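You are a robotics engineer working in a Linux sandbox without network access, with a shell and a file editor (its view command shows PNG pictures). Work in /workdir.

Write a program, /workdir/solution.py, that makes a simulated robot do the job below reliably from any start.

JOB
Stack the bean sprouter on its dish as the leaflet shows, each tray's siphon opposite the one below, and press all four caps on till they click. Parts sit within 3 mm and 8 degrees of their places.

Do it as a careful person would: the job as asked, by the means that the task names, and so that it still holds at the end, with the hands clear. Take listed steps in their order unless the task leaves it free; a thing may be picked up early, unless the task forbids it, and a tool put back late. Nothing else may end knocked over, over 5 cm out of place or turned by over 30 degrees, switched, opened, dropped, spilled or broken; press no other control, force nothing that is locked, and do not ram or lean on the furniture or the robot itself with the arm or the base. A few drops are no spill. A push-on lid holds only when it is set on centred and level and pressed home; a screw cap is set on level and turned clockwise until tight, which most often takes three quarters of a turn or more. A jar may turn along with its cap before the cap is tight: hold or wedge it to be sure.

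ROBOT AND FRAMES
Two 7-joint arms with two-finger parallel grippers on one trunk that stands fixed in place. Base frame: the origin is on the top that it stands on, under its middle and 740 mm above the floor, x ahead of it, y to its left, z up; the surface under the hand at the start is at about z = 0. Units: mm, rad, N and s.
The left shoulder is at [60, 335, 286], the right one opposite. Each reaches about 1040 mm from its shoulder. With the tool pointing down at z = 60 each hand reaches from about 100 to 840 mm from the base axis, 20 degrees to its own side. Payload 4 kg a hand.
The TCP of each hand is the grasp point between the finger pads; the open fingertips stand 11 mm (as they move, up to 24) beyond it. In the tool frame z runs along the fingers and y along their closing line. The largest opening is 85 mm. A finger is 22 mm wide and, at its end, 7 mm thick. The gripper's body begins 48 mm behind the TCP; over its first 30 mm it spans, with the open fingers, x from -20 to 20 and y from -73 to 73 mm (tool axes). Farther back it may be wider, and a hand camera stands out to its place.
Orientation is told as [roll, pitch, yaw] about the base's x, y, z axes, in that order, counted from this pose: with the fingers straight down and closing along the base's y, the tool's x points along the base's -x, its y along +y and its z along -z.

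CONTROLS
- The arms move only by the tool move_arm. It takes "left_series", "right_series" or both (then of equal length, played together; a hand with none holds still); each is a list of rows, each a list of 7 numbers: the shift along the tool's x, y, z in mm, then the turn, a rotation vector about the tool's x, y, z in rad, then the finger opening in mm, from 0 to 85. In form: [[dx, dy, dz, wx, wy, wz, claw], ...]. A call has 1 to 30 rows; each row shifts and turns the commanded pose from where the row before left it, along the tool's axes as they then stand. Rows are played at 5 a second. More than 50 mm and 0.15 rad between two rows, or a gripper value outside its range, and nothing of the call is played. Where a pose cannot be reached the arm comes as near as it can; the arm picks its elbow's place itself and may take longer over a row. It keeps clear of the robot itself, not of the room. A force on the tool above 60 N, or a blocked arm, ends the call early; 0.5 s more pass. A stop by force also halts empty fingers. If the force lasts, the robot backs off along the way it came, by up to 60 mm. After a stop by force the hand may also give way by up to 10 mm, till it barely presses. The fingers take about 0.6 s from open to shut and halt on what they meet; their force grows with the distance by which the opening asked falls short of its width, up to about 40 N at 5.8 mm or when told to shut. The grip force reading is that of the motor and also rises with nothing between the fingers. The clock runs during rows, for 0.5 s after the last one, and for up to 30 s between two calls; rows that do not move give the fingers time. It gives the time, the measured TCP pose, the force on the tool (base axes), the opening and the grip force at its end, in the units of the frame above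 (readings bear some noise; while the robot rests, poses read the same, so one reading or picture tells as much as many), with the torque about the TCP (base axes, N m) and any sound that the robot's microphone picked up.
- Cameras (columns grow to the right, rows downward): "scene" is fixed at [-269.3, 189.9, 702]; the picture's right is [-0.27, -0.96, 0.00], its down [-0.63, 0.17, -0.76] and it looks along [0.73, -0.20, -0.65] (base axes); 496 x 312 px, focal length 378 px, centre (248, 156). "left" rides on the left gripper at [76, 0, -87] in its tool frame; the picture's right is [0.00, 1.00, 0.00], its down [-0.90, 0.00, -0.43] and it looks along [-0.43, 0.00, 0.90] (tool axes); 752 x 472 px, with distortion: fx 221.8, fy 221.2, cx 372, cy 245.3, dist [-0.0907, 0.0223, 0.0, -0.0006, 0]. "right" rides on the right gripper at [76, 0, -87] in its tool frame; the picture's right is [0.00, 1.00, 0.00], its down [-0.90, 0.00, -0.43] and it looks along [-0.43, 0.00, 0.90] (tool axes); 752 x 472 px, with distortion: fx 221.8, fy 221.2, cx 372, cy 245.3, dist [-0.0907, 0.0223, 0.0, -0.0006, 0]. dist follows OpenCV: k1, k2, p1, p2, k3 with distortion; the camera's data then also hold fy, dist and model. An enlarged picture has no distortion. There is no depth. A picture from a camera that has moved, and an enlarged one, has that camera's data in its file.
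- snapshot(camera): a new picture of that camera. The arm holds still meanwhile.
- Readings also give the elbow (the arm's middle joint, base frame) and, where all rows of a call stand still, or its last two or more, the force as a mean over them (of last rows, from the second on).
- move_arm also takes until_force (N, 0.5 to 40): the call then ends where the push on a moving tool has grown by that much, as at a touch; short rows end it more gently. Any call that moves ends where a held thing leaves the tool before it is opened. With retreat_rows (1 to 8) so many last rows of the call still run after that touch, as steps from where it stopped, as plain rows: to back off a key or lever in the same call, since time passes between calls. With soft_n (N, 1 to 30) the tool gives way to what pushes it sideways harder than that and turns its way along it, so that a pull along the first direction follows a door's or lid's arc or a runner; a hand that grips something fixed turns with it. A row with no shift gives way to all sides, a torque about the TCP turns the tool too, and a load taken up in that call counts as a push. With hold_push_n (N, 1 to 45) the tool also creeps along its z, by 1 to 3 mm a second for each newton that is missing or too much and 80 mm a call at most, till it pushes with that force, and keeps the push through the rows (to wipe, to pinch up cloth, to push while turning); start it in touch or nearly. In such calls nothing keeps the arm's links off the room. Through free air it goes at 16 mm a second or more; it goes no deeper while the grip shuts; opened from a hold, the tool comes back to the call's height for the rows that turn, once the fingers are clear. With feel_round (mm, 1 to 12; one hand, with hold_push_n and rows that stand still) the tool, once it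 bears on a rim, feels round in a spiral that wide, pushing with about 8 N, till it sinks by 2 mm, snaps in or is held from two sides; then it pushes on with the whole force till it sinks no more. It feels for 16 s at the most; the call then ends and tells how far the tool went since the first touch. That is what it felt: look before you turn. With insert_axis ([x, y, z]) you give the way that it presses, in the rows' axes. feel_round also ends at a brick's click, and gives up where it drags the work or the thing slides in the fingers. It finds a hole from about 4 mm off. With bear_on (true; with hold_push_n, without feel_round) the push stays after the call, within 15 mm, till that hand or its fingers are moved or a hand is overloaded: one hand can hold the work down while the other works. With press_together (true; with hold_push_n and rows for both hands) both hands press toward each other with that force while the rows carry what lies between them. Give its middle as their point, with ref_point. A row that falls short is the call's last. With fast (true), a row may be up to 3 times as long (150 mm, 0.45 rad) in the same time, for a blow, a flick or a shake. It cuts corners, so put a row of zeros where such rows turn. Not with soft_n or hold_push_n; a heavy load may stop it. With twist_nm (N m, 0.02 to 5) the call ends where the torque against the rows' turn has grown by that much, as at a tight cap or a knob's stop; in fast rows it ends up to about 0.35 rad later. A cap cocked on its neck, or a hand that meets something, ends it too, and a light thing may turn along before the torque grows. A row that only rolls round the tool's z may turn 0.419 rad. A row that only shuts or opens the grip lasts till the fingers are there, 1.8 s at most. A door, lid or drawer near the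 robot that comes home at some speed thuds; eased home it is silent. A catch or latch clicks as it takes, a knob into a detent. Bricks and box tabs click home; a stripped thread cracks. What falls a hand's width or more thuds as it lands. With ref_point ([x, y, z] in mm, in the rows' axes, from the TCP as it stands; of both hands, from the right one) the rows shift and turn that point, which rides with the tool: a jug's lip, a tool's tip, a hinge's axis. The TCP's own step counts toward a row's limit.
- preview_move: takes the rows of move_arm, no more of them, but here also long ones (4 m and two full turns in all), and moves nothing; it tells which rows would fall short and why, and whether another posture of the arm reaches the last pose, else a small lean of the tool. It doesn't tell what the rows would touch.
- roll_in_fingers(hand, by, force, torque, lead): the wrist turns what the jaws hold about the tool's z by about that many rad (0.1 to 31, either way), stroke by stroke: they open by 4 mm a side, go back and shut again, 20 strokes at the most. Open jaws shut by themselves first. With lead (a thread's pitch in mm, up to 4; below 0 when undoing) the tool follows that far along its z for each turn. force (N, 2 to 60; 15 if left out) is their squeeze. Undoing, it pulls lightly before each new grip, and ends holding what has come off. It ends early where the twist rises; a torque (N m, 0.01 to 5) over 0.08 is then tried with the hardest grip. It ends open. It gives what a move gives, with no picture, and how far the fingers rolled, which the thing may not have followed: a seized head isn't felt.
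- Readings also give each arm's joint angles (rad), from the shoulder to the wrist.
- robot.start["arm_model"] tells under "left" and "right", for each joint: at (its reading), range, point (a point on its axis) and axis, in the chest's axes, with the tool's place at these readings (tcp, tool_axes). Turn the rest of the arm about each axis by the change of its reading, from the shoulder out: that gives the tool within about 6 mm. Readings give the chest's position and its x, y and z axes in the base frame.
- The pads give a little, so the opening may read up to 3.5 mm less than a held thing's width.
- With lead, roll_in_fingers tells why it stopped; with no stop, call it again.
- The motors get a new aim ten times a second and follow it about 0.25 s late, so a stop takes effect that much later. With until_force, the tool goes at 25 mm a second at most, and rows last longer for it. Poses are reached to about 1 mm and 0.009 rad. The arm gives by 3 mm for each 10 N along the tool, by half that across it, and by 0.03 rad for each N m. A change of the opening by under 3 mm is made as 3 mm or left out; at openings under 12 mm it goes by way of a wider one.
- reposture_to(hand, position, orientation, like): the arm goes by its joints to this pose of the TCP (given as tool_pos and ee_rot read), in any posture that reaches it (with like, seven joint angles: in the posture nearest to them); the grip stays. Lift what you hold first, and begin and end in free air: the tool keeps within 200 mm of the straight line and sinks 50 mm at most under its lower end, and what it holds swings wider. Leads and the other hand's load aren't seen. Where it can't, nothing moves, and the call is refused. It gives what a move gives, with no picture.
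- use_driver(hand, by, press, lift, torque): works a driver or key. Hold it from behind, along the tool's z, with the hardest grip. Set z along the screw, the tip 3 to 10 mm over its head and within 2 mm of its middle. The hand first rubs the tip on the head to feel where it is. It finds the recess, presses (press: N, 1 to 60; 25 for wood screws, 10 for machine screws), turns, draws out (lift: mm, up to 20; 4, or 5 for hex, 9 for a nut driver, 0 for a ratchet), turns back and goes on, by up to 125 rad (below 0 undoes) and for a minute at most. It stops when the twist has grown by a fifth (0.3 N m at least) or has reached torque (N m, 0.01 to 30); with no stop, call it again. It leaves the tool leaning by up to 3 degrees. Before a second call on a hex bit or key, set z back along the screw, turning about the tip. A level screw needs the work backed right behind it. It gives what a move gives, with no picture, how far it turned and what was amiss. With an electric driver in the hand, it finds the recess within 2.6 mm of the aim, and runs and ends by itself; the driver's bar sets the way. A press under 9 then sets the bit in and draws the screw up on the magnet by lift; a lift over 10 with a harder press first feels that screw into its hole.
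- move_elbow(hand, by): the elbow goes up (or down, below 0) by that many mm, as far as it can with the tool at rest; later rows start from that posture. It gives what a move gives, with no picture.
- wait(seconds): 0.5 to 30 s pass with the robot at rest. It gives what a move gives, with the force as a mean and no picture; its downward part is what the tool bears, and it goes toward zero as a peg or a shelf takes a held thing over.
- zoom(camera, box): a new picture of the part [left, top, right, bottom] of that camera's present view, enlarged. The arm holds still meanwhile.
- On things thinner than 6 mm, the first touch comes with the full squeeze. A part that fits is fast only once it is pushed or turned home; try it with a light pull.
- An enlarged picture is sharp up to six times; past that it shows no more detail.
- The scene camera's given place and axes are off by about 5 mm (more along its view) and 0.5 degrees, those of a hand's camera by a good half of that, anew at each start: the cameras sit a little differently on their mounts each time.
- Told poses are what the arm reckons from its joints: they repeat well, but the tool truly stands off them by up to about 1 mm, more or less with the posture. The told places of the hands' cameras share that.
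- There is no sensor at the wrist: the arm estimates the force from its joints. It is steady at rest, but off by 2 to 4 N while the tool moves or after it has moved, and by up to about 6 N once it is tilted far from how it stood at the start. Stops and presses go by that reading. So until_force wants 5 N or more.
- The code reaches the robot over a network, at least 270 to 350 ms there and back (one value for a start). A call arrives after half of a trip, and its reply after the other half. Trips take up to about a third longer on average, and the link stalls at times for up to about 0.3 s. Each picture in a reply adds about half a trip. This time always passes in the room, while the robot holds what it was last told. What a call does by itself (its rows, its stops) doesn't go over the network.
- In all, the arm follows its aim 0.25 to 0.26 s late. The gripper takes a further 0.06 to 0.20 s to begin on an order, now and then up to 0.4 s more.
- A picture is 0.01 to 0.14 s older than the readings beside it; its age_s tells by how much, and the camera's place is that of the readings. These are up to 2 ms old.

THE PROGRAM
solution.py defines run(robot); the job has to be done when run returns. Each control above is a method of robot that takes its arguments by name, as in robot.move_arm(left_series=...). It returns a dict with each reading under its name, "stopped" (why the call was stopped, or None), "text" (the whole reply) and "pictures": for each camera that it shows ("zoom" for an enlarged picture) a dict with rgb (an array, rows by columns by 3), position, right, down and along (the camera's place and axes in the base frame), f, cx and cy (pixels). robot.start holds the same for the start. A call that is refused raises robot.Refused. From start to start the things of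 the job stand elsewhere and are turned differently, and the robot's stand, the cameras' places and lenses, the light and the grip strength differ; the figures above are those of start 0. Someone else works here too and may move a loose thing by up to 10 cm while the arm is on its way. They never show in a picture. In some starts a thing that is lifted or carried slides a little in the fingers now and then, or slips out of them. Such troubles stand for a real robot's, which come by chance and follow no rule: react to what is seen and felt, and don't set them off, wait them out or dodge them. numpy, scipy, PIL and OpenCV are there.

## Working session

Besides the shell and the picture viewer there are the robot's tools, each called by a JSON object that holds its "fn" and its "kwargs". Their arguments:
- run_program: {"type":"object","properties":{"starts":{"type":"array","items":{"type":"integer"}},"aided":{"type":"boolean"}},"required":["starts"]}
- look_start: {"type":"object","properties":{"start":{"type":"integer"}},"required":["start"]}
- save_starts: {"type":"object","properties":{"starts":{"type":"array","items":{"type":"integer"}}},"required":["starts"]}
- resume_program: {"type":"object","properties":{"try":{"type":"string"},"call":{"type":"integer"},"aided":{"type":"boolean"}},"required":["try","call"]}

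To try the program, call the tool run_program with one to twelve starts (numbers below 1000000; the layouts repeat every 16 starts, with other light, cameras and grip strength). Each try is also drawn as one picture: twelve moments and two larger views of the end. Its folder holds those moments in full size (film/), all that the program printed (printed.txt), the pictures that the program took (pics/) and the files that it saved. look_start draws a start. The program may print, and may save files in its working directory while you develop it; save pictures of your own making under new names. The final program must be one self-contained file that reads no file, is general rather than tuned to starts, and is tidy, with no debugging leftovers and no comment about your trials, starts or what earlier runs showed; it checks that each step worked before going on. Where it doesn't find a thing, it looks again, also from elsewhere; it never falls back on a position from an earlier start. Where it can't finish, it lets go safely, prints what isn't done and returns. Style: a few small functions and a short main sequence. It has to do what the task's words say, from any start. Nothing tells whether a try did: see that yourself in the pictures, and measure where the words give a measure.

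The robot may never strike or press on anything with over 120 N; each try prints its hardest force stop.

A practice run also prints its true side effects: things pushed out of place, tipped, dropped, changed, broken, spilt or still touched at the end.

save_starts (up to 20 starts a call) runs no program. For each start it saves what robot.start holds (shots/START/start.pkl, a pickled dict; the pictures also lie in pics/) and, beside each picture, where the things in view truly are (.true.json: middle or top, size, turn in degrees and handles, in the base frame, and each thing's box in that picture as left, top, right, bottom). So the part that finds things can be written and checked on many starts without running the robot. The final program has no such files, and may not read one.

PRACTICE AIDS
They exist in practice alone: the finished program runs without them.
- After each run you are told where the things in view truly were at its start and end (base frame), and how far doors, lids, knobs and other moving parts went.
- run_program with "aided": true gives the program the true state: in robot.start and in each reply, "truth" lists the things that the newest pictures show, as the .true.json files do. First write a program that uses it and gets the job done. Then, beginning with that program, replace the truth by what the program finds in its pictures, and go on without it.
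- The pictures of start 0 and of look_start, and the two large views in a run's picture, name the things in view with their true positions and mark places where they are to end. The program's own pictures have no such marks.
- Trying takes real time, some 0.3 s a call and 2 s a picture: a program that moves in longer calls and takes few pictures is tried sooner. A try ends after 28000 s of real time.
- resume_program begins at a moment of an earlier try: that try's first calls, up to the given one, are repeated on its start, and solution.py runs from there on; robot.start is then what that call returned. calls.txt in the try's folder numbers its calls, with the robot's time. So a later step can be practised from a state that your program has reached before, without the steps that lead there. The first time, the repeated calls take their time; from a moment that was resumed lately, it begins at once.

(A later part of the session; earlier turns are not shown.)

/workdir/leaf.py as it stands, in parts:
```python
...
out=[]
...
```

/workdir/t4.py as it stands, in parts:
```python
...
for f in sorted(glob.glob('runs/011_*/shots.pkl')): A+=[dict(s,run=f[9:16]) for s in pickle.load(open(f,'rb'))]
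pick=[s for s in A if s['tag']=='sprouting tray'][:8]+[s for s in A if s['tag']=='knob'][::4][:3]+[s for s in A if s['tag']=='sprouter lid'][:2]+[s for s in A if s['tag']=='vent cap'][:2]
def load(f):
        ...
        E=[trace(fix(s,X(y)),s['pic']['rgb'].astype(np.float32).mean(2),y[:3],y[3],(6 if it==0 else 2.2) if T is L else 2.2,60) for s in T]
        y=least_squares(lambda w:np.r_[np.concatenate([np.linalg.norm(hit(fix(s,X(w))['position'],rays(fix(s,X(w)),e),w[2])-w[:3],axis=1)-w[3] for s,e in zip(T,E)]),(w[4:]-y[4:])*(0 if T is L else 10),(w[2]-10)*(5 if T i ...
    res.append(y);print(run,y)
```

View /workdir/pics/m.png

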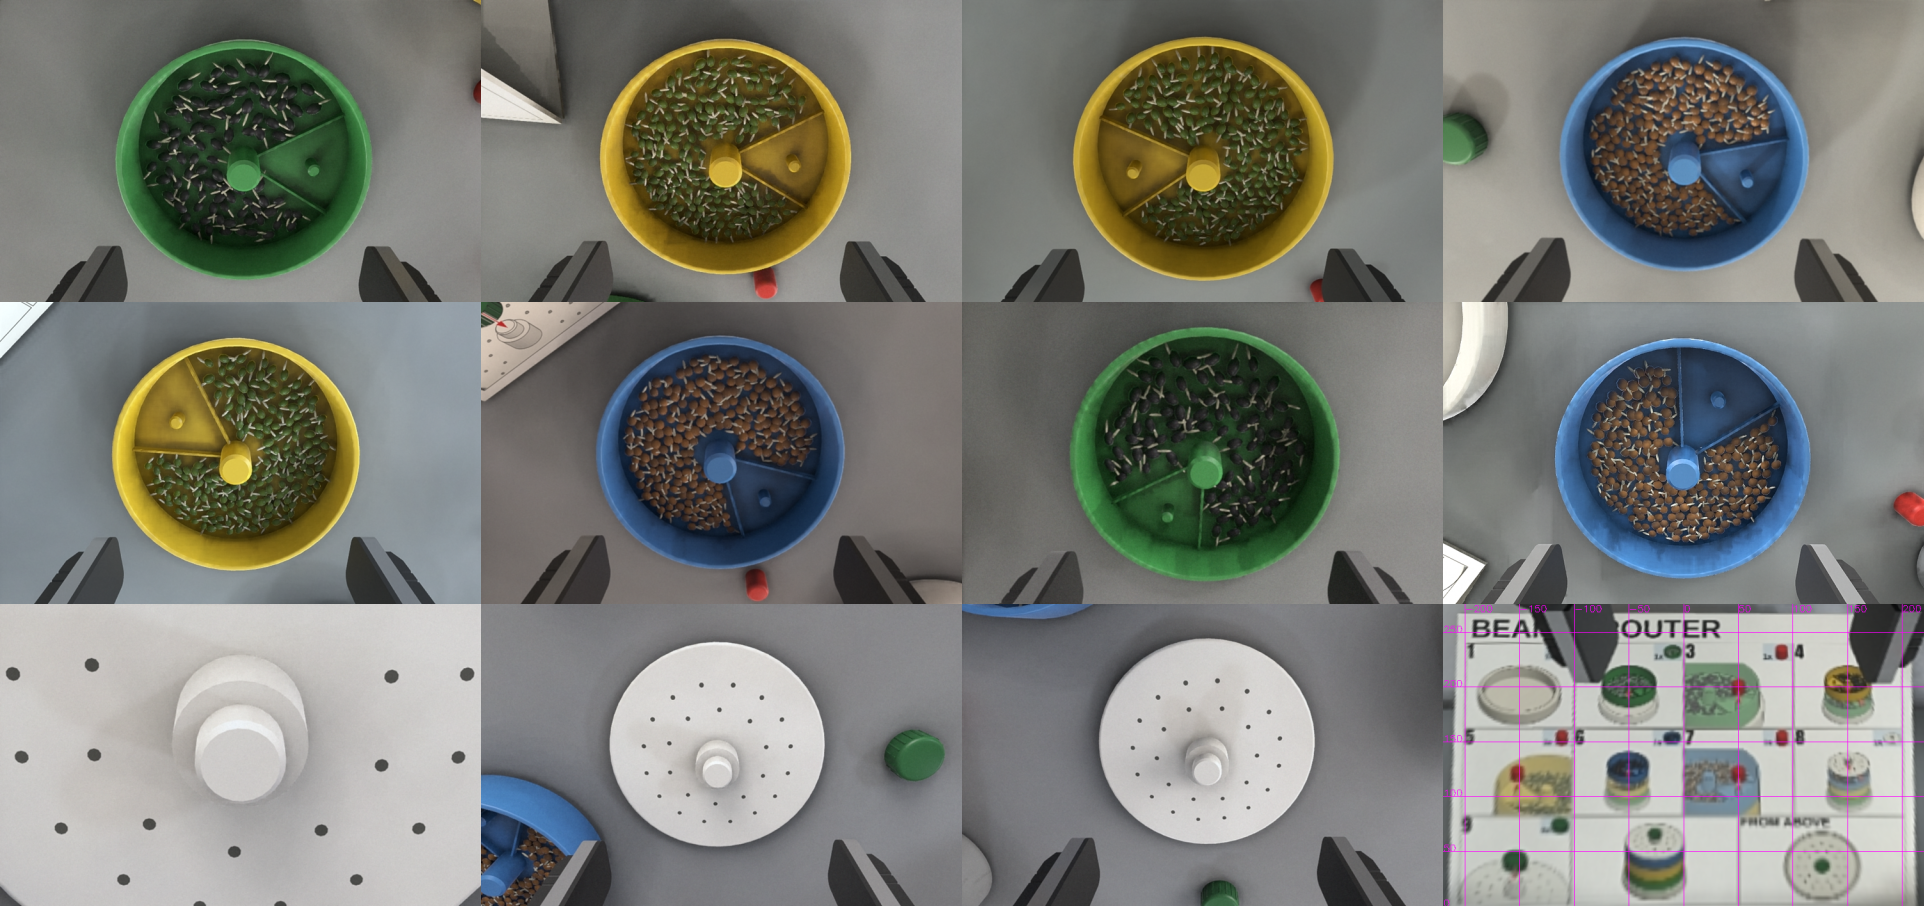

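```bash
mkdir -p /workdir/src; cd /workdir; cat > src/a_head.py <<'E'
"""Assemble the bean sprouter: dish, three trays with siphon caps, lid and vent cap.

Lengths are in mm and angles in rad, in the robot's base frame unless told otherwise.
"""
from collections import namedtuple

import cv2
import numpy as np
from scipy.ndimage import gaussian_filter1d, shift, uniform_filter1d
from scipy.optimize import least_squares
from scipy.spatial.transform import Rotation

UP = np.array([0.0, 0.0, 1.0])
TOOL_DOWN = np.diag([-1.0, 1.0, -1.0])

# A part's outline is a cylinder of `radius` from `low` to `high` above its foot; `top` is its
# whole height. The fingers close on `width`, with their tips `tips` above its foot.
Part = namedtuple("Part", "name colour radius low high top width tips")
DISH = Part("dish", "white", 79.0, 2.0, 35.7, 36.0, None, None)
GREEN, YELLOW, BLUE = TRAYS = [Part(f"{colour} tray", colour, 73.0, 6.6, 44.8, 45.0, 20.0, 21.0)
                               for colour in ("green", "yellow", "blue")]
LID = Part("lid", "white", 73.0, 7.0, 9.0, 38.0, 28.0, 14.0)
SIPHON_CAP = Part("siphon cap", "red", 9.0, 0.4, 19.6, 21.0, 18.0, 6.5)
VENT_CAP = Part("vent cap", "green", 16.0, 0.4, 16.8, 18.0, 32.0, 4.0)
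KIT = [DISH, GREEN, YELLOW, BLUE, LID, SIPHON_CAP, SIPHON_CAP, SIPHON_CAP, VENT_CAP]

SKIRT = 6.6            # how deep a tray or the lid nests in the part below
TRAY_FLOOR = 10.7      # where a siphon cap's foot ends up, above the tray's foot
SIPHON_OUT = 45.0      # the siphon's distance from the tray's axis
SIPHON_TOP = 25.0
LID_SHOULDER = 28.0    # where the vent cap's foot ends up, above the lid's foot

# The leaflet leans back from its front edge; its coloured drawings, as (across, height).
LEAFLET_HALF, LEAFLET_TOP, LEAFLET_DEPTH, LEAFLET_LEAN = 212.0, 267.0, 195.0, 0.535
LEAFLET_SPOTS = {
    "green": [(-50, 200), (45, 178), (15, 172), (-155, 42), (-27, 15), (126, 37), (-114, 74)],
    "yellow": [(150, 205), (-150, 92), (-120, 128), (-27, 27)],
    "blue": [(-50, 128), (52, 95), (25, 138), (-27, 42)],
    "red": [(50, 198), (50, 121), (-152, 121), (90, 231), (90, 154), (-112, 154)],
    "white": [(u, z) for u in (-190, -88, 112, 192) for z in (25, 105, 185)] + [(45, 30), (90, 255)],
}


class Trouble(Exception):
    """A step did not work out as it should."""


def turn(vector):
    return cv2.Rodrigues(np.asarray(vector, float))[0]


def heading(angle):
    """Level unit vectors at these angles."""
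    return np.stack([np.cos(angle), np.sin(angle), np.zeros_like(angle)], -1)


def wrap(angle):
    return (angle + np.pi) % (2 * np.pi) - np.pi


def apart(a, b):
    """Level distance."""
    return np.linalg.norm((a - b)[..., :2], axis=-1)


def lean_to(axis):
    """The shortest turn that takes the vertical to `axis`."""
    normal = np.cross(UP, axis)
    return turn(normal / (np.linalg.norm(normal) + 1e-12) * np.arccos(np.clip(axis[2], -1, 1)))


E
cat > src/b_vision.py <<'E'
# ---------------------------------------------------------------- seeing

class View:
    """A picture with its camera; `mount` corrects the camera's told place and axes."""

    def __init__(self, picture, mount=np.zeros(6)):
        self.picture = picture
        told = np.array([picture["right"], picture["down"], picture["along"]], float)
        self.origin = picture["position"] + mount[:3] @ told
        self.axes = turn(mount[3:] / 100) @ told
        self.focal = np.array([picture["f"], picture.get("fy", picture["f"])])
        self.centre = np.array([picture["cx"], picture["cy"]])
        self.dist = picture.get("dist", np.zeros(5))
        self.size = np.array(picture["rgb"].shape[1::-1])

    def distort(self, xy):
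        k1, k2, p1, p2, k3 = self.dist
        r2 = (xy ** 2).sum(-1, keepdims=True)
        return xy * (1 + r2 * (k1 + r2 * (k2 + r2 * k3)) + 2 * (xy @ [p2, p1])[..., None]) + r2 * [p2, p1]

    def project(self, points):
        local = (points - self.origin) @ self.axes.T
        xy = np.clip(local[..., :2] / np.maximum(local[..., 2:], 1e-3), -4, 4)
        return self.distort(xy) * self.focal + self.centre

    def rays(self, pixels):
        seen = xy = (pixels - self.centre) / self.focal
        for _ in range(12 if np.any(self.dist) else 0):
            xy = xy + 0.7 * (seen - self.distort(xy))
        return xy @ self.axes[:2] + self.axes[2]

    def sample(self, image, points):
        """The image's values at a 2-d array of points; nan outside of the picture."""
        pixels = self.project(points).astype(np.float32)
        return cv2.remap(image, pixels[..., 0], pixels[..., 1], cv2.INTER_LINEAR, borderValue=np.nan)

    def amount(self, colour):
        """How much of that colour each pixel holds, from 0 to 255."""
        r, g, b = cv2.split(self.picture["rgb"].astype(np.float32))
        return np.maximum(0, {"red": r - np.maximum(g, b), "green": g - np.maximum(r, b),
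                              "blue": np.minimum(b - r, 2 * (b - g)), "yellow": np.minimum(r, g) - b,
                              "white": np.minimum(np.minimum(r, g), b)}[colour])

    def purity(self, colour):
        """The same from 0 to 1, and for a true colour whatever the light."""
        light = 255 if colour == "white" else self.picture["rgb"].max(2).astype(np.float32) + 15
        return self.amount(colour) / light


def meet(origin, rays, point, normal=UP):
    """Where the rays meet the plane through `point`."""
    return origin + rays * (((point - origin) @ normal) / (rays @ normal))[:, None]


def outlines(view, colour):
    """The rays round each patch of that colour, at several thresholds."""
    purity = view.purity(colour)
    levels = {"white": np.arange(0.34, 0.97, 0.04), "red": (0.3, 0.4, 0.5)}.get(colour, (0.14, 0.22, 0.3))
    for level in levels:
        contours, tree = cv2.findContours((purity > level).astype(np.uint8), cv2.RETR_CCOMP,
                                          cv2.CHAIN_APPROX_NONE)
        for index, contour in enumerate(contours):
            if tree[0, index, 3] < 0 and len(contour) >= (60 if colour == "white" else 8):
                rays = view.rays(cv2.convexHull(contour)[:, 0].astype(float))
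                if rays[:, 2].max() < -0.3:
                    yield rays


def spot(view, part, level=0.0):
    """(misfit, foot) of all that has the part's outline, if it stands at that level."""
    around = heading(np.linspace(0, 2 * np.pi, 24, endpoint=False))
    design = np.c_[around[:, :2], np.ones(24)]
    solve, found = np.linalg.pinv(design), []
    for rays in outlines(view, part.colour):
        extent = np.minimum(*[(meet(view.origin, rays, UP * (level + z)) @ around.T).max(0)
                              for z in (part.low, part.high)])
        x, y, radius = circle = solve @ extent
        foot = np.array([x, y, level])
        pixel = np.linalg.norm(foot - view.origin) / view.focal[0]
        error = np.hypot(np.std(design @ circle - extent) * 2, radius + 0.4 * pixel - part.radius)
        misfit = error / (1.3 + 0.5 * pixel + 0.025 * part.radius)
        if misfit < 1.5:
            found.append((misfit, foot))
    found.sort(key=lambda entry: entry[0])
    return [entry for index, entry in enumerate(found)
            if all(apart(entry[1], other) > part.radius for _, other in found[:index])]


def trace(view, image, part, foot, axis, reach):
    """Pixels of the part's true edge near its expected outline, and their heights on the part."""
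    outward = heading(np.linspace(0, 2 * np.pi, 120, endpoint=False)) @ lean_to(axis).T
    facing = outward @ (view.origin - foot) > part.radius
    heights = np.where(facing, part.low, part.high)
    radii = part.radius + np.linspace(-reach, reach, 61)
    points = (foot + heights[:, None] * axis)[:, None] + outward[:, None] * radii[None, :, None]
    fall = np.nan_to_num(-gaussian_filter1d(view.sample(image, points), 10.5 / reach, order=1) * 30 / reach)
    rows, peak = np.arange(120), fall[:, 1:-1].argmax(1) + 1
    before, best, after = (fall[rows, peak + k] for k in (-1, 0, 1))
    offset = np.clip((before - after) / (2 * (before - 2 * best + after) - 1e-9), -1, 1) * reach / 30
    sharp = (best > max(4, 0.25 * np.percentile(best, 75))) & (best >= np.maximum(before, after))
    return view.project(points[rows, peak] + outward * offset[:, None])[sharp], heights[sharp]


def edge_errors(view, part, foot, axis, pixels, heights):
    """How far the traced edge lies outside of the part's outline."""
    rays = view.rays(pixels)
    centres = foot + heights[:, None] * axis
    return np.linalg.norm(meet(view.origin, rays, centres, axis) - centres, axis=1) - part.radius


def fit(view, part, foot, axis=UP, rise=0.01, lean=0.0001, reach=7.0):
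    """The part's foot and axis from its edge, and the share of the outline that bears them out.

    `rise` and `lean` tell by about how much its height and its axis may differ from those given.
    """
    image, frame = view.amount(part.colour), lean_to(axis)

    def pose(x):
        tilted = frame @ turn([x[3] / 100, x[4] / 100, 0]) @ UP
        return foot + frame @ x[:3] + (axis - tilted) * part.high, tilted

    weights = 0.2 / np.array([20, 20, rise, lean * 100, lean * 100])
    x, errors = np.zeros(5), np.zeros(0)
    for span in (reach, reach / 2, 2.0, 1.5):
        edge = trace(view, image, part, *pose(x), span)
        if len(edge[0]) < 20:
            return foot, axis, 0.0

        def residuals(x):
            errors = edge_errors(view, part, *pose(x), *edge)
            scale = span / 7
            return np.r_[scale * np.sign(errors) * np.sqrt(np.log1p((errors / scale) ** 2)), weights * x]

        x = least_squares(residuals, x).x
        errors = edge_errors(view, part, *pose(x), *edge)
    return *pose(x), (np.abs(errors) < 0.5).sum() / 120


def find_leaflet(views):
    """The middle of the leaflet's front edge, the way it leans back, and how well it matched."""
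    cell = 10.0
    grid = np.stack(np.meshgrid(np.arange(-100, 1200, cell), np.arange(-750, 750, cell), [0.0],
                                indexing="ij"), -1)[:, :, 0]
    layers = []
    for colour, spots in LEAFLET_SPOTS.items():
        dull, full = (0.45, 0.75) if colour == "white" else (0.08, 0.25)
        images = [np.where(view.picture["rgb"].max(2) < 60, np.nan,
                           np.clip((view.purity(colour) - dull) / (full - dull), 0, 1)).astype(np.float32)
                  for view in views]
        for across, height in spots:
            seen = np.array([view.sample(image, grid + UP * height) for view, image in zip(views, images)])
            layer = np.nansum(seen, 0) / (np.isfinite(seen).sum(0) + 0.5)
            layers.append((across, height, np.pad(layer * (0.4 if colour == "white" else 1), 30)))
    best = (0.0, None, None)
    for angle in np.radians(np.arange(0, 360, 2.0)):
        score = np.zeros(grid.shape[:2])
        for across, height, layer in layers:
            place = heading(angle) * height * LEAFLET_LEAN + heading(angle - np.pi / 2) * across
            i, j = np.round(place[:2] / cell).astype(int) + 30
            score += layer[i:i + score.shape[0], j:j + score.shape[1]]
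        if score.max() > best[0]:
            best = score.max(), grid[np.unravel_index(score.argmax(), score.shape)], angle
    return best[1], best[2], best[0] / len(layers)


E
cat > offl.py <<'E'
import glob,pickle,json,numpy as np,cv2
exec(open('/workdir/src/a_head.py').read()+open('/workdir/src/b_vision.py').read())
np.set_printoptions(precision=2,suppress=True,linewidth=200)
def load(f):
    f=f[:-4] if f.endswith('.png') else f
    p={k:np.array(v) if isinstance(v,list) else v for k,v in json.load(open(f+'.json')).items()};p['rgb']=cv2.imread(f+'.png')[...,::-1].copy();return p
E
cat > t5.py <<'E'
from offl import *
import time
for f in sorted(glob.glob('runs/01[01]_*/snaps.pkl')):
    S,T=pickle.load(open(f,'rb'));V=[View(s['pic']) for s in S];t0=time.time()
    p,a,q=find_leaflet(V);L=[t for t in T if t['name']=='leaflet'][0];b=np.radians(L['yaw']+90)
    print(f[9:16],'leaflet',(p-(np.array([*L['centre'][:2],0])-97*heading(b)))[:2],round(np.degrees(wrap(a-b))),round(q,2),round(time.time()-t0,1),end=' | ')
    t0=time.time()
    for part,name in((DISH,'drip dish'),(GREEN,'sprouting tray'),(YELLOW,'sprouting tray'),(BLUE,'sprouting tray'),(LID,'sprouter lid'),(SIPHON_CAP,'siphon cap'),(VENT_CAP,'vent cap')):
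        C=[c for v in V for c in spot(v,part)];tr=[np.array(t['centre']) for t in T if t['name']==name]
        def leaf(c,v):
            r=c+UP*10-v.origin;n=heading(a)-UP*LEAFLET_LEAN;h=v.origin+r*((p-v.origin)@n)/(r@n)
            return abs((h-p)@heading(a-np.pi/2))<220 and -10<h[2]<275
        C=[c for v in V for c in spot(v,part) if not leaf(c[1],v) and -90<c[1][0]<1100 and abs(c[1][1])<620]
        good=[[ (m,apart(c,t)) for m,c in C if apart(c,t)<20] for t in tr]
        bad=[(round(m,1),c[:2].round().tolist()) for m,c in C if min(apart(c,t) for t in tr)>=20]
        print(part.name[:4],' '.join('%d:%.1f/%.0f'%(len(g),*min(g)) if g else '-' for g in good if g or name!='sprouting tray'),'BAD%s'%str(bad).replace('np.float64','') if bad else '',end='; ')
    print()
E
python3 t5.py
```

```text
start16 leaflet [ 2. -3.] 0 0.39 1.0 | dish 5:0.2/5 ; gree 5:0.2/4 ; yell 5:0.4/4 ; blue 2:0.3/4 ; lid 5:0.3/1 ; siph 5:0.3/3 4:0.2/9 3:0.2/4 BAD[((1.3), [189.0, 435.0])]; vent 2:0.2/5 ; 
start17 leaflet [-4.  6.] -2 0.43 0.9 | dish 5:0.3/3 ; gree 3:0.3/2 ; yell 2:0.2/6 ; blue 3:0.2/4 ; lid 5:0.1/2 ; siph 3:0.3/1 3:0.2/6 6:0.3/4 BAD[((1.4), [1087.0, -210.0])]; vent 3:0.3/3 ; 
start18 leaflet [  2. -12.] 0 0.43 0.9 | dish 4:0.2/2 ; gree 4:0.3/5 ; yell 4:0.3/6 ; blue 2:0.4/3 ; lid 3:0.1/1 ; siph 5:0.2/2 5:0.2/3 3:0.3/4 BAD[((1.3), [152.0, 525.0])]; vent 2:0.4/5 ; 
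start19 leaflet [ 4.53 -1.16] 0 0.42 0.9 | dish 2:0.4/4 ; gree 4:0.3/4 ; yell 5:0.3/5 ; blue 3:0.3/2 ; lid 5:0.2/7 ; siph 6:0.2/6 5:0.3/4 4:0.2/10 ; vent 5:0.2/7 ; 
start20 leaflet [3.76 2.23] -2 0.43 0.9 | dish 5:0.2/2 ; gree 5:0.2/6 ; yell 4:0.2/6 ; blue 4:0.2/9 ; lid 5:0.2/1 ; siph 5:0.3/5 5:0.2/2 5:0.2/11 BAD[((1.0), [170.0, -577.0])]; vent 5:0.2/10 BAD[((1.4), [261.0, -241.0])]; 
start21 leaflet [ 7.99 -3.31] -1 0.43 0.8 | dish 4:0.9/10 ; gree 3:0.3/4 ; yell 5:0.2/5 ; blue 4:0.2/8 ; lid 4:0.2/7 ; siph 4:0.4/5 5:0.2/5 5:0.3/6 ; vent 5:0.4/7 ; 
start22 leaflet [ 0.87 -5.08] 1 0.41 0.9 | dish 1:1.1/2 ; gree 4:0.3/2 ; yell 2:0.4/6 ; blue 5:0.1/2 ; lid 5:0.1/0 ; siph 5:0.2/4 5:0.3/3 2:0.3/1 ; vent 5:0.2/7 ; 
start23 leaflet [-3.39 -3.94] 0 0.4 0.9 | dish 5:0.2/7 ; gree 5:0.2/5 ; yell 5:0.2/4 ; blue 2:0.3/5 ; lid 3:0.1/6 ; siph 2:0.2/3 2:0.3/6 3:0.2/8 ; vent 6:0.3/3 ; 
start24 leaflet [13.  2.] 0 0.42 0.9 | dish 5:0.2/6 ; gree 5:0.2/1 ; yell 5:0.4/2 ; blue 4:0.2/7 ; lid 5:0.1/6 ; siph 5:0.3/2 5:0.3/10 5:0.3/2 BAD[((1.4), [548.0, -614.0])]; vent 4:0.2/7 ; 
start25 leaflet [3. 2.] -2 0.37 0.9 | dish 5:0.2/1 ; gree 3:0.2/4 ; yell 5:0.3/3 ; blue 5:0.1/2 ; lid 4:0.1/1 ; siph 5:0.3/3 5:0.2/3 4:0.2/10 ; vent 4:0.2/9 ; 
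start26 leaflet [3. 5.] 0 0.44 0.9 | dish 5:0.2/5 ; gree 3:0.3/4 ; yell 3:0.3/1 ; blue 5:0.2/5 ; lid 3:0.1/2 ; siph 3:0.3/5 2:0.4/3 6:0.2/1 ; vent 3:0.3/4 ; 
start27 leaflet [ 5. -5.] 0 0.44 0.9 | dish 4:0.2/4 ; gree 5:0.3/3 ; yell 5:0.2/0 ; blue 5:0.4/3 ; lid 3:0.2/2 ; siph 6:0.2/2 6:0.3/3 5:0.2/5 ; vent 4:0.4/3 BAD[((1.1), [250.0, -295.0])]; 
start28 leaflet [-3.14  6.47] -2 0.41 0.9 | dish 4:0.1/2 ; gree 3:0.4/5 ; yell 1:0.3/4 ; blue 5:0.3/3 ; lid 5:0.1/2 ; siph 2:0.2/8 5:0.2/2 3:0.3/3 ; vent 5:0.2/1 BAD[((1.4), [991.0, -67.0])]; 
start29 leaflet [ 1. -3.] 0 0.42 0.9 | dish 4:0.8/7 ; gree 5:0.2/6 ; yell 4:0.1/7 ; blue 5:0.1/3 ; lid 5:0.2/4 ; siph 5:0.2/2 4:0.3/1 5:0.3/3 ; vent 4:0.4/4 BAD[((1.4), [242.0, -214.0])]; 
start30 leaflet [-2.61  3.94] -2 0.37 0.9 | dish 5:0.1/4 ; gree 5:0.2/3 ; yell 3:0.3/7 ; blue 4:0.4/3 ; lid 5:0.2/4 ; siph 2:0.4/10 2:0.2/5 2:0.3/3 BAD[((1.4), [113.0, -497.0])]; vent 4:0.4/11 ; 
start31 leaflet [1.69 9.99] 1 0.42 0.9 | dish 4:0.3/1 ; gree 2:0.2/3 ; yell 1:1.3/3 ; blue 5:0.3/2 ; lid 5:0.1/2 ; siph 4:0.2/4 5:0.2/1 3:0.2/1 BAD[((1.1), [758.0, -611.0])]; vent 2:0.2/2 ; 
```

```bash
cd /workdir; ls; ls src runs; cat src/a_head.py src/b_vision.py
```

```text
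dev.py
devbase.py
kin.py
leaf.py
mkres.py
mont.py
offl.py
pics
runs
shots
solution.py
src
start0
t1.py
t2.py
t3.py
t4.py
t5.py
tools_truth.py
vis.py
x007.pkl
runs:
002_start1
003_start2
004_start2
005_start2
006_start8
007_start2
008_start2
009_start2
010_start16
010_start17
010_start18
010_start19
010_start20
010_start21
010_start22
010_start23
011_start24
011_start25
011_start26
011_start27
011_start28
011_start29
011_start30
011_start31

src:
a_head.py
b_vision.py
"""Assemble the bean sprouter: dish, three trays with siphon caps, lid and vent cap.

Lengths are in mm and angles in rad, in the robot's base frame unless told otherwise.
"""
from collections import namedtuple

import cv2
import numpy as np
from scipy.ndimage import gaussian_filter1d, shift, uniform_filter1d
from scipy.optimize import least_squares
from scipy.spatial.transform import Rotation

UP = np.array([0.0, 0.0, 1.0])
TOOL_DOWN = np.diag([-1.0, 1.0, -1.0])

# A part's outline is a cylinder of `radius` from `low` to `high` above its foot; `top` is its
# whole height. The fingers close on `width`, with their tips `tips` above its foot.
Part = namedtuple("Part", "name colour radius low high top width tips")
DISH = Part("dish", "white", 79.0, 2.0, 35.7, 36.0, None, None)
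GREEN, YELLOW, BLUE = TRAYS = [Part(f"{colour} tray", colour, 73.0, 6.6, 44.8, 45.0, 20.0, 21.0)
                               for colour in ("green", "yellow", "blue")]
LID = Part("lid", "white", 73.0, 7.0, 9.0, 38.0, 28.0, 14.0)
SIPHON_CAP = Part("siphon cap", "red", 9.0, 0.4, 19.6, 21.0, 18.0, 6.5)
VENT_CAP = Part("vent cap", "green", 16.0, 0.4, 16.8, 18.0, 32.0, 4.0)
KIT = [DISH, GREEN, YELLOW, BLUE, LID, SIPHON_CAP, SIPHON_CAP, SIPHON_CAP, VENT_CAP]

SKIRT = 6.6            # how deep a tray or the lid nests in the part below
TRAY_FLOOR = 10.7      # where a siphon cap's foot ends up, above the tray's foot
SIPHON_OUT = 45.0      # the siphon's distance from the tray's axis
SIPHON_TOP = 25.0
LID_SHOULDER = 28.0    # where the vent cap's foot ends up, above the lid's foot

# The leaflet leans back from its front edge; its coloured drawings, as (across, height).
LEAFLET_HALF, LEAFLET_TOP, LEAFLET_DEPTH, LEAFLET_LEAN = 212.0, 267.0, 195.0, 0.535
LEAFLET_SPOTS = {
    "green": [(-50, 200), (45, 178), (15, 172), (-155, 42), (-27, 15), (126, 37), (-114, 74)],
    "yellow": [(150, 205), (-150, 92), (-120, 128), (-27, 27)],
    "blue": [(-50, 128), (52, 95), (25, 138), (-27, 42)],
    "red": [(50, 198), (50, 121), (-152, 121), (90, 231), (90, 154), (-112, 154)],
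    "white": [(u, z) for u in (-190, -88, 112, 192) for z in (25, 105, 185)] + [(45, 30), (90, 255)],
}


class Trouble(Exception):
    """A step did not work out as it should."""


def turn(vector):
    return cv2.Rodrigues(np.asarray(vector, float))[0]


def heading(angle):
    """Level unit vectors at these angles."""
    return np.stack([np.cos(angle), np.sin(angle), np.zeros_like(angle)], -1)


def wrap(angle):
    return (angle + np.pi) % (2 * np.pi) - np.pi


def apart(a, b):
    """Level distance."""
    return np.linalg.norm((a - b)[..., :2], axis=-1)


def lean_to(axis):
    """The shortest turn that takes the vertical to `axis`."""
    normal = np.cross(UP, axis)
    return turn(normal / (np.linalg.norm(normal) + 1e-12) * np.arccos(np.clip(axis[2], -1, 1)))


# ---------------------------------------------------------------- seeing

class View:
    """A picture with its camera; `mount` corrects the camera's told place and axes."""

    def __init__(self, picture, mount=np.zeros(6)):
        self.picture = picture
        told = np.array([picture["right"], picture["down"], picture["along"]], float)
        self.origin = picture["position"] + mount[:3] @ told
        self.axes = turn(mount[3:] / 100) @ told
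        self.focal = np.array([picture["f"], picture.get("fy", picture["f"])])
        self.centre = np.array([picture["cx"], picture["cy"]])
        self.dist = picture.get("dist", np.zeros(5))
        self.size = np.array(picture["rgb"].shape[1::-1])

    def distort(self, xy):
        k1, k2, p1, p2, k3 = self.dist
        r2 = (xy ** 2).sum(-1, keepdims=True)
        return xy * (1 + r2 * (k1 + r2 * (k2 + r2 * k3)) + 2 * (xy @ [p2, p1])[..., None]) + r2 * [p2, p1]

    def project(self, points):
        local = (points - self.origin) @ self.axes.T
        xy = np.clip(local[..., :2] / np.maximum(local[..., 2:], 1e-3), -4, 4)
        return self.distort(xy) * self.focal + self.centre

    def rays(self, pixels):
        seen = xy = (pixels - self.centre) / self.focal
        for _ in range(12 if np.any(self.dist) else 0):
            xy = xy + 0.7 * (seen - self.distort(xy))
        return xy @ self.axes[:2] + self.axes[2]

    def sample(self, image, points):
        """The image's values at a 2-d array of points; nan outside of the picture."""
        pixels = self.project(points).astype(np.float32)
        return cv2.remap(image, pixels[..., 0], pixels[..., 1], cv2.INTER_LINEAR, borderValue=np.nan)

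    def amount(self, colour):
        """How much of that colour each pixel holds, from 0 to 255."""
        r, g, b = cv2.split(self.picture["rgb"].astype(np.float32))
        return np.maximum(0, {"red": r - np.maximum(g, b), "green": g - np.maximum(r, b),
                              "blue": np.minimum(b - r, 2 * (b - g)), "yellow": np.minimum(r, g) - b,
                              "white": np.minimum(np.minimum(r, g), b)}[colour])

    def purity(self, colour):
        """The same from 0 to 1, and for a true colour whatever the light."""
        light = 255 if colour == "white" else self.picture["rgb"].max(2).astype(np.float32) + 15
        return self.amount(colour) / light


def meet(origin, rays, point, normal=UP):
    """Where the rays meet the plane through `point`."""
    return origin + rays * (((point - origin) @ normal) / (rays @ normal))[:, None]


def outlines(view, colour):
    """The rays round each patch of that colour, at several thresholds."""
    purity = view.purity(colour)
    levels = {"white": np.arange(0.34, 0.97, 0.04), "red": (0.3, 0.4, 0.5)}.get(colour, (0.14, 0.22, 0.3))
    for level in levels:
        contours, tree = cv2.findContours((purity > level).astype(np.uint8), cv2.RETR_CCOMP,
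                                          cv2.CHAIN_APPROX_NONE)
        for index, contour in enumerate(contours):
            if tree[0, index, 3] < 0 and len(contour) >= (60 if colour == "white" else 8):
                rays = view.rays(cv2.convexHull(contour)[:, 0].astype(float))
                if rays[:, 2].max() < -0.3:
                    yield rays


def spot(view, part, level=0.0):
    """(misfit, foot) of all that has the part's outline, if it stands at that level."""
    around = heading(np.linspace(0, 2 * np.pi, 24, endpoint=False))
    design = np.c_[around[:, :2], np.ones(24)]
    solve, found = np.linalg.pinv(design), []
    for rays in outlines(view, part.colour):
        extent = np.minimum(*[(meet(view.origin, rays, UP * (level + z)) @ around.T).max(0)
                              for z in (part.low, part.high)])
        x, y, radius = circle = solve @ extent
        foot = np.array([x, y, level])
        pixel = np.linalg.norm(foot - view.origin) / view.focal[0]
        error = np.hypot(np.std(design @ circle - extent) * 2, radius + 0.4 * pixel - part.radius)
        misfit = error / (1.3 + 0.5 * pixel + 0.025 * part.radius)
        if misfit < 1.5:
            found.append((misfit, foot))
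    found.sort(key=lambda entry: entry[0])
    return [entry for index, entry in enumerate(found)
            if all(apart(entry[1], other) > part.radius for _, other in found[:index])]


def trace(view, image, part, foot, axis, reach):
    """Pixels of the part's true edge near its expected outline, and their heights on the part."""
    outward = heading(np.linspace(0, 2 * np.pi, 120, endpoint=False)) @ lean_to(axis).T
    facing = outward @ (view.origin - foot) > part.radius
    heights = np.where(facing, part.low, part.high)
    radii = part.radius + np.linspace(-reach, reach, 61)
    points = (foot + heights[:, None] * axis)[:, None] + outward[:, None] * radii[None, :, None]
    fall = np.nan_to_num(-gaussian_filter1d(view.sample(image, points), 10.5 / reach, order=1) * 30 / reach)
    rows, peak = np.arange(120), fall[:, 1:-1].argmax(1) + 1
    before, best, after = (fall[rows, peak + k] for k in (-1, 0, 1))
    offset = np.clip((before - after) / (2 * (before - 2 * best + after) - 1e-9), -1, 1) * reach / 30
    sharp = (best > max(4, 0.25 * np.percentile(best, 75))) & (best >= np.maximum(before, after))
    return view.project(points[rows, peak] + outward * offset[:, None])[sharp], heights[sharp]


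def edge_errors(view, part, foot, axis, pixels, heights):
    """How far the traced edge lies outside of the part's outline."""
    rays = view.rays(pixels)
    centres = foot + heights[:, None] * axis
    return np.linalg.norm(meet(view.origin, rays, centres, axis) - centres, axis=1) - part.radius


def fit(view, part, foot, axis=UP, rise=0.01, lean=0.0001, reach=7.0):
    """The part's foot and axis from its edge, and the share of the outline that bears them out.

    `rise` and `lean` tell by about how much its height and its axis may differ from those given.
    """
    image, frame = view.amount(part.colour), lean_to(axis)

    def pose(x):
        tilted = frame @ turn([x[3] / 100, x[4] / 100, 0]) @ UP
        return foot + frame @ x[:3] + (axis - tilted) * part.high, tilted

    weights = 0.2 / np.array([20, 20, rise, lean * 100, lean * 100])
    x, errors = np.zeros(5), np.zeros(0)
    for span in (reach, reach / 2, 2.0, 1.5):
        edge = trace(view, image, part, *pose(x), span)
        if len(edge[0]) < 20:
            return foot, axis, 0.0

        def residuals(x):
            errors = edge_errors(view, part, *pose(x), *edge)
            scale = span / 7
            return np.r_[scale * np.sign(errors) * np.sqrt(np.log1p((errors / scale) ** 2)), weights * x]

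        x = least_squares(residuals, x).x
        errors = edge_errors(view, part, *pose(x), *edge)
    return *pose(x), (np.abs(errors) < 0.5).sum() / 120


def find_leaflet(views):
    """The middle of the leaflet's front edge, the way it leans back, and how well it matched."""
    cell = 10.0
    grid = np.stack(np.meshgrid(np.arange(-100, 1200, cell), np.arange(-750, 750, cell), [0.0],
                                indexing="ij"), -1)[:, :, 0]
    layers = []
    for colour, spots in LEAFLET_SPOTS.items():
        dull, full = (0.45, 0.75) if colour == "white" else (0.08, 0.25)
        images = [np.where(view.picture["rgb"].max(2) < 60, np.nan,
                           np.clip((view.purity(colour) - dull) / (full - dull), 0, 1)).astype(np.float32)
                  for view in views]
        for across, height in spots:
            seen = np.array([view.sample(image, grid + UP * height) for view, image in zip(views, images)])
            layer = np.nansum(seen, 0) / (np.isfinite(seen).sum(0) + 0.5)
            layers.append((across, height, np.pad(layer * (0.4 if colour == "white" else 1), 30)))
    best = (0.0, None, None)
    for angle in np.radians(np.arange(0, 360, 2.0)):
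        score = np.zeros(grid.shape[:2])
        for across, height, layer in layers:
            place = heading(angle) * height * LEAFLET_LEAN + heading(angle - np.pi / 2) * across
            i, j = np.round(place[:2] / cell).astype(int) + 30
            score += layer[i:i + score.shape[0], j:j + score.shape[1]]
        if score.max() > best[0]:
            best = score.max(), grid[np.unravel_index(score.argmax(), score.shape)], angle
    return best[1], best[2], best[0] / len(layers)
```

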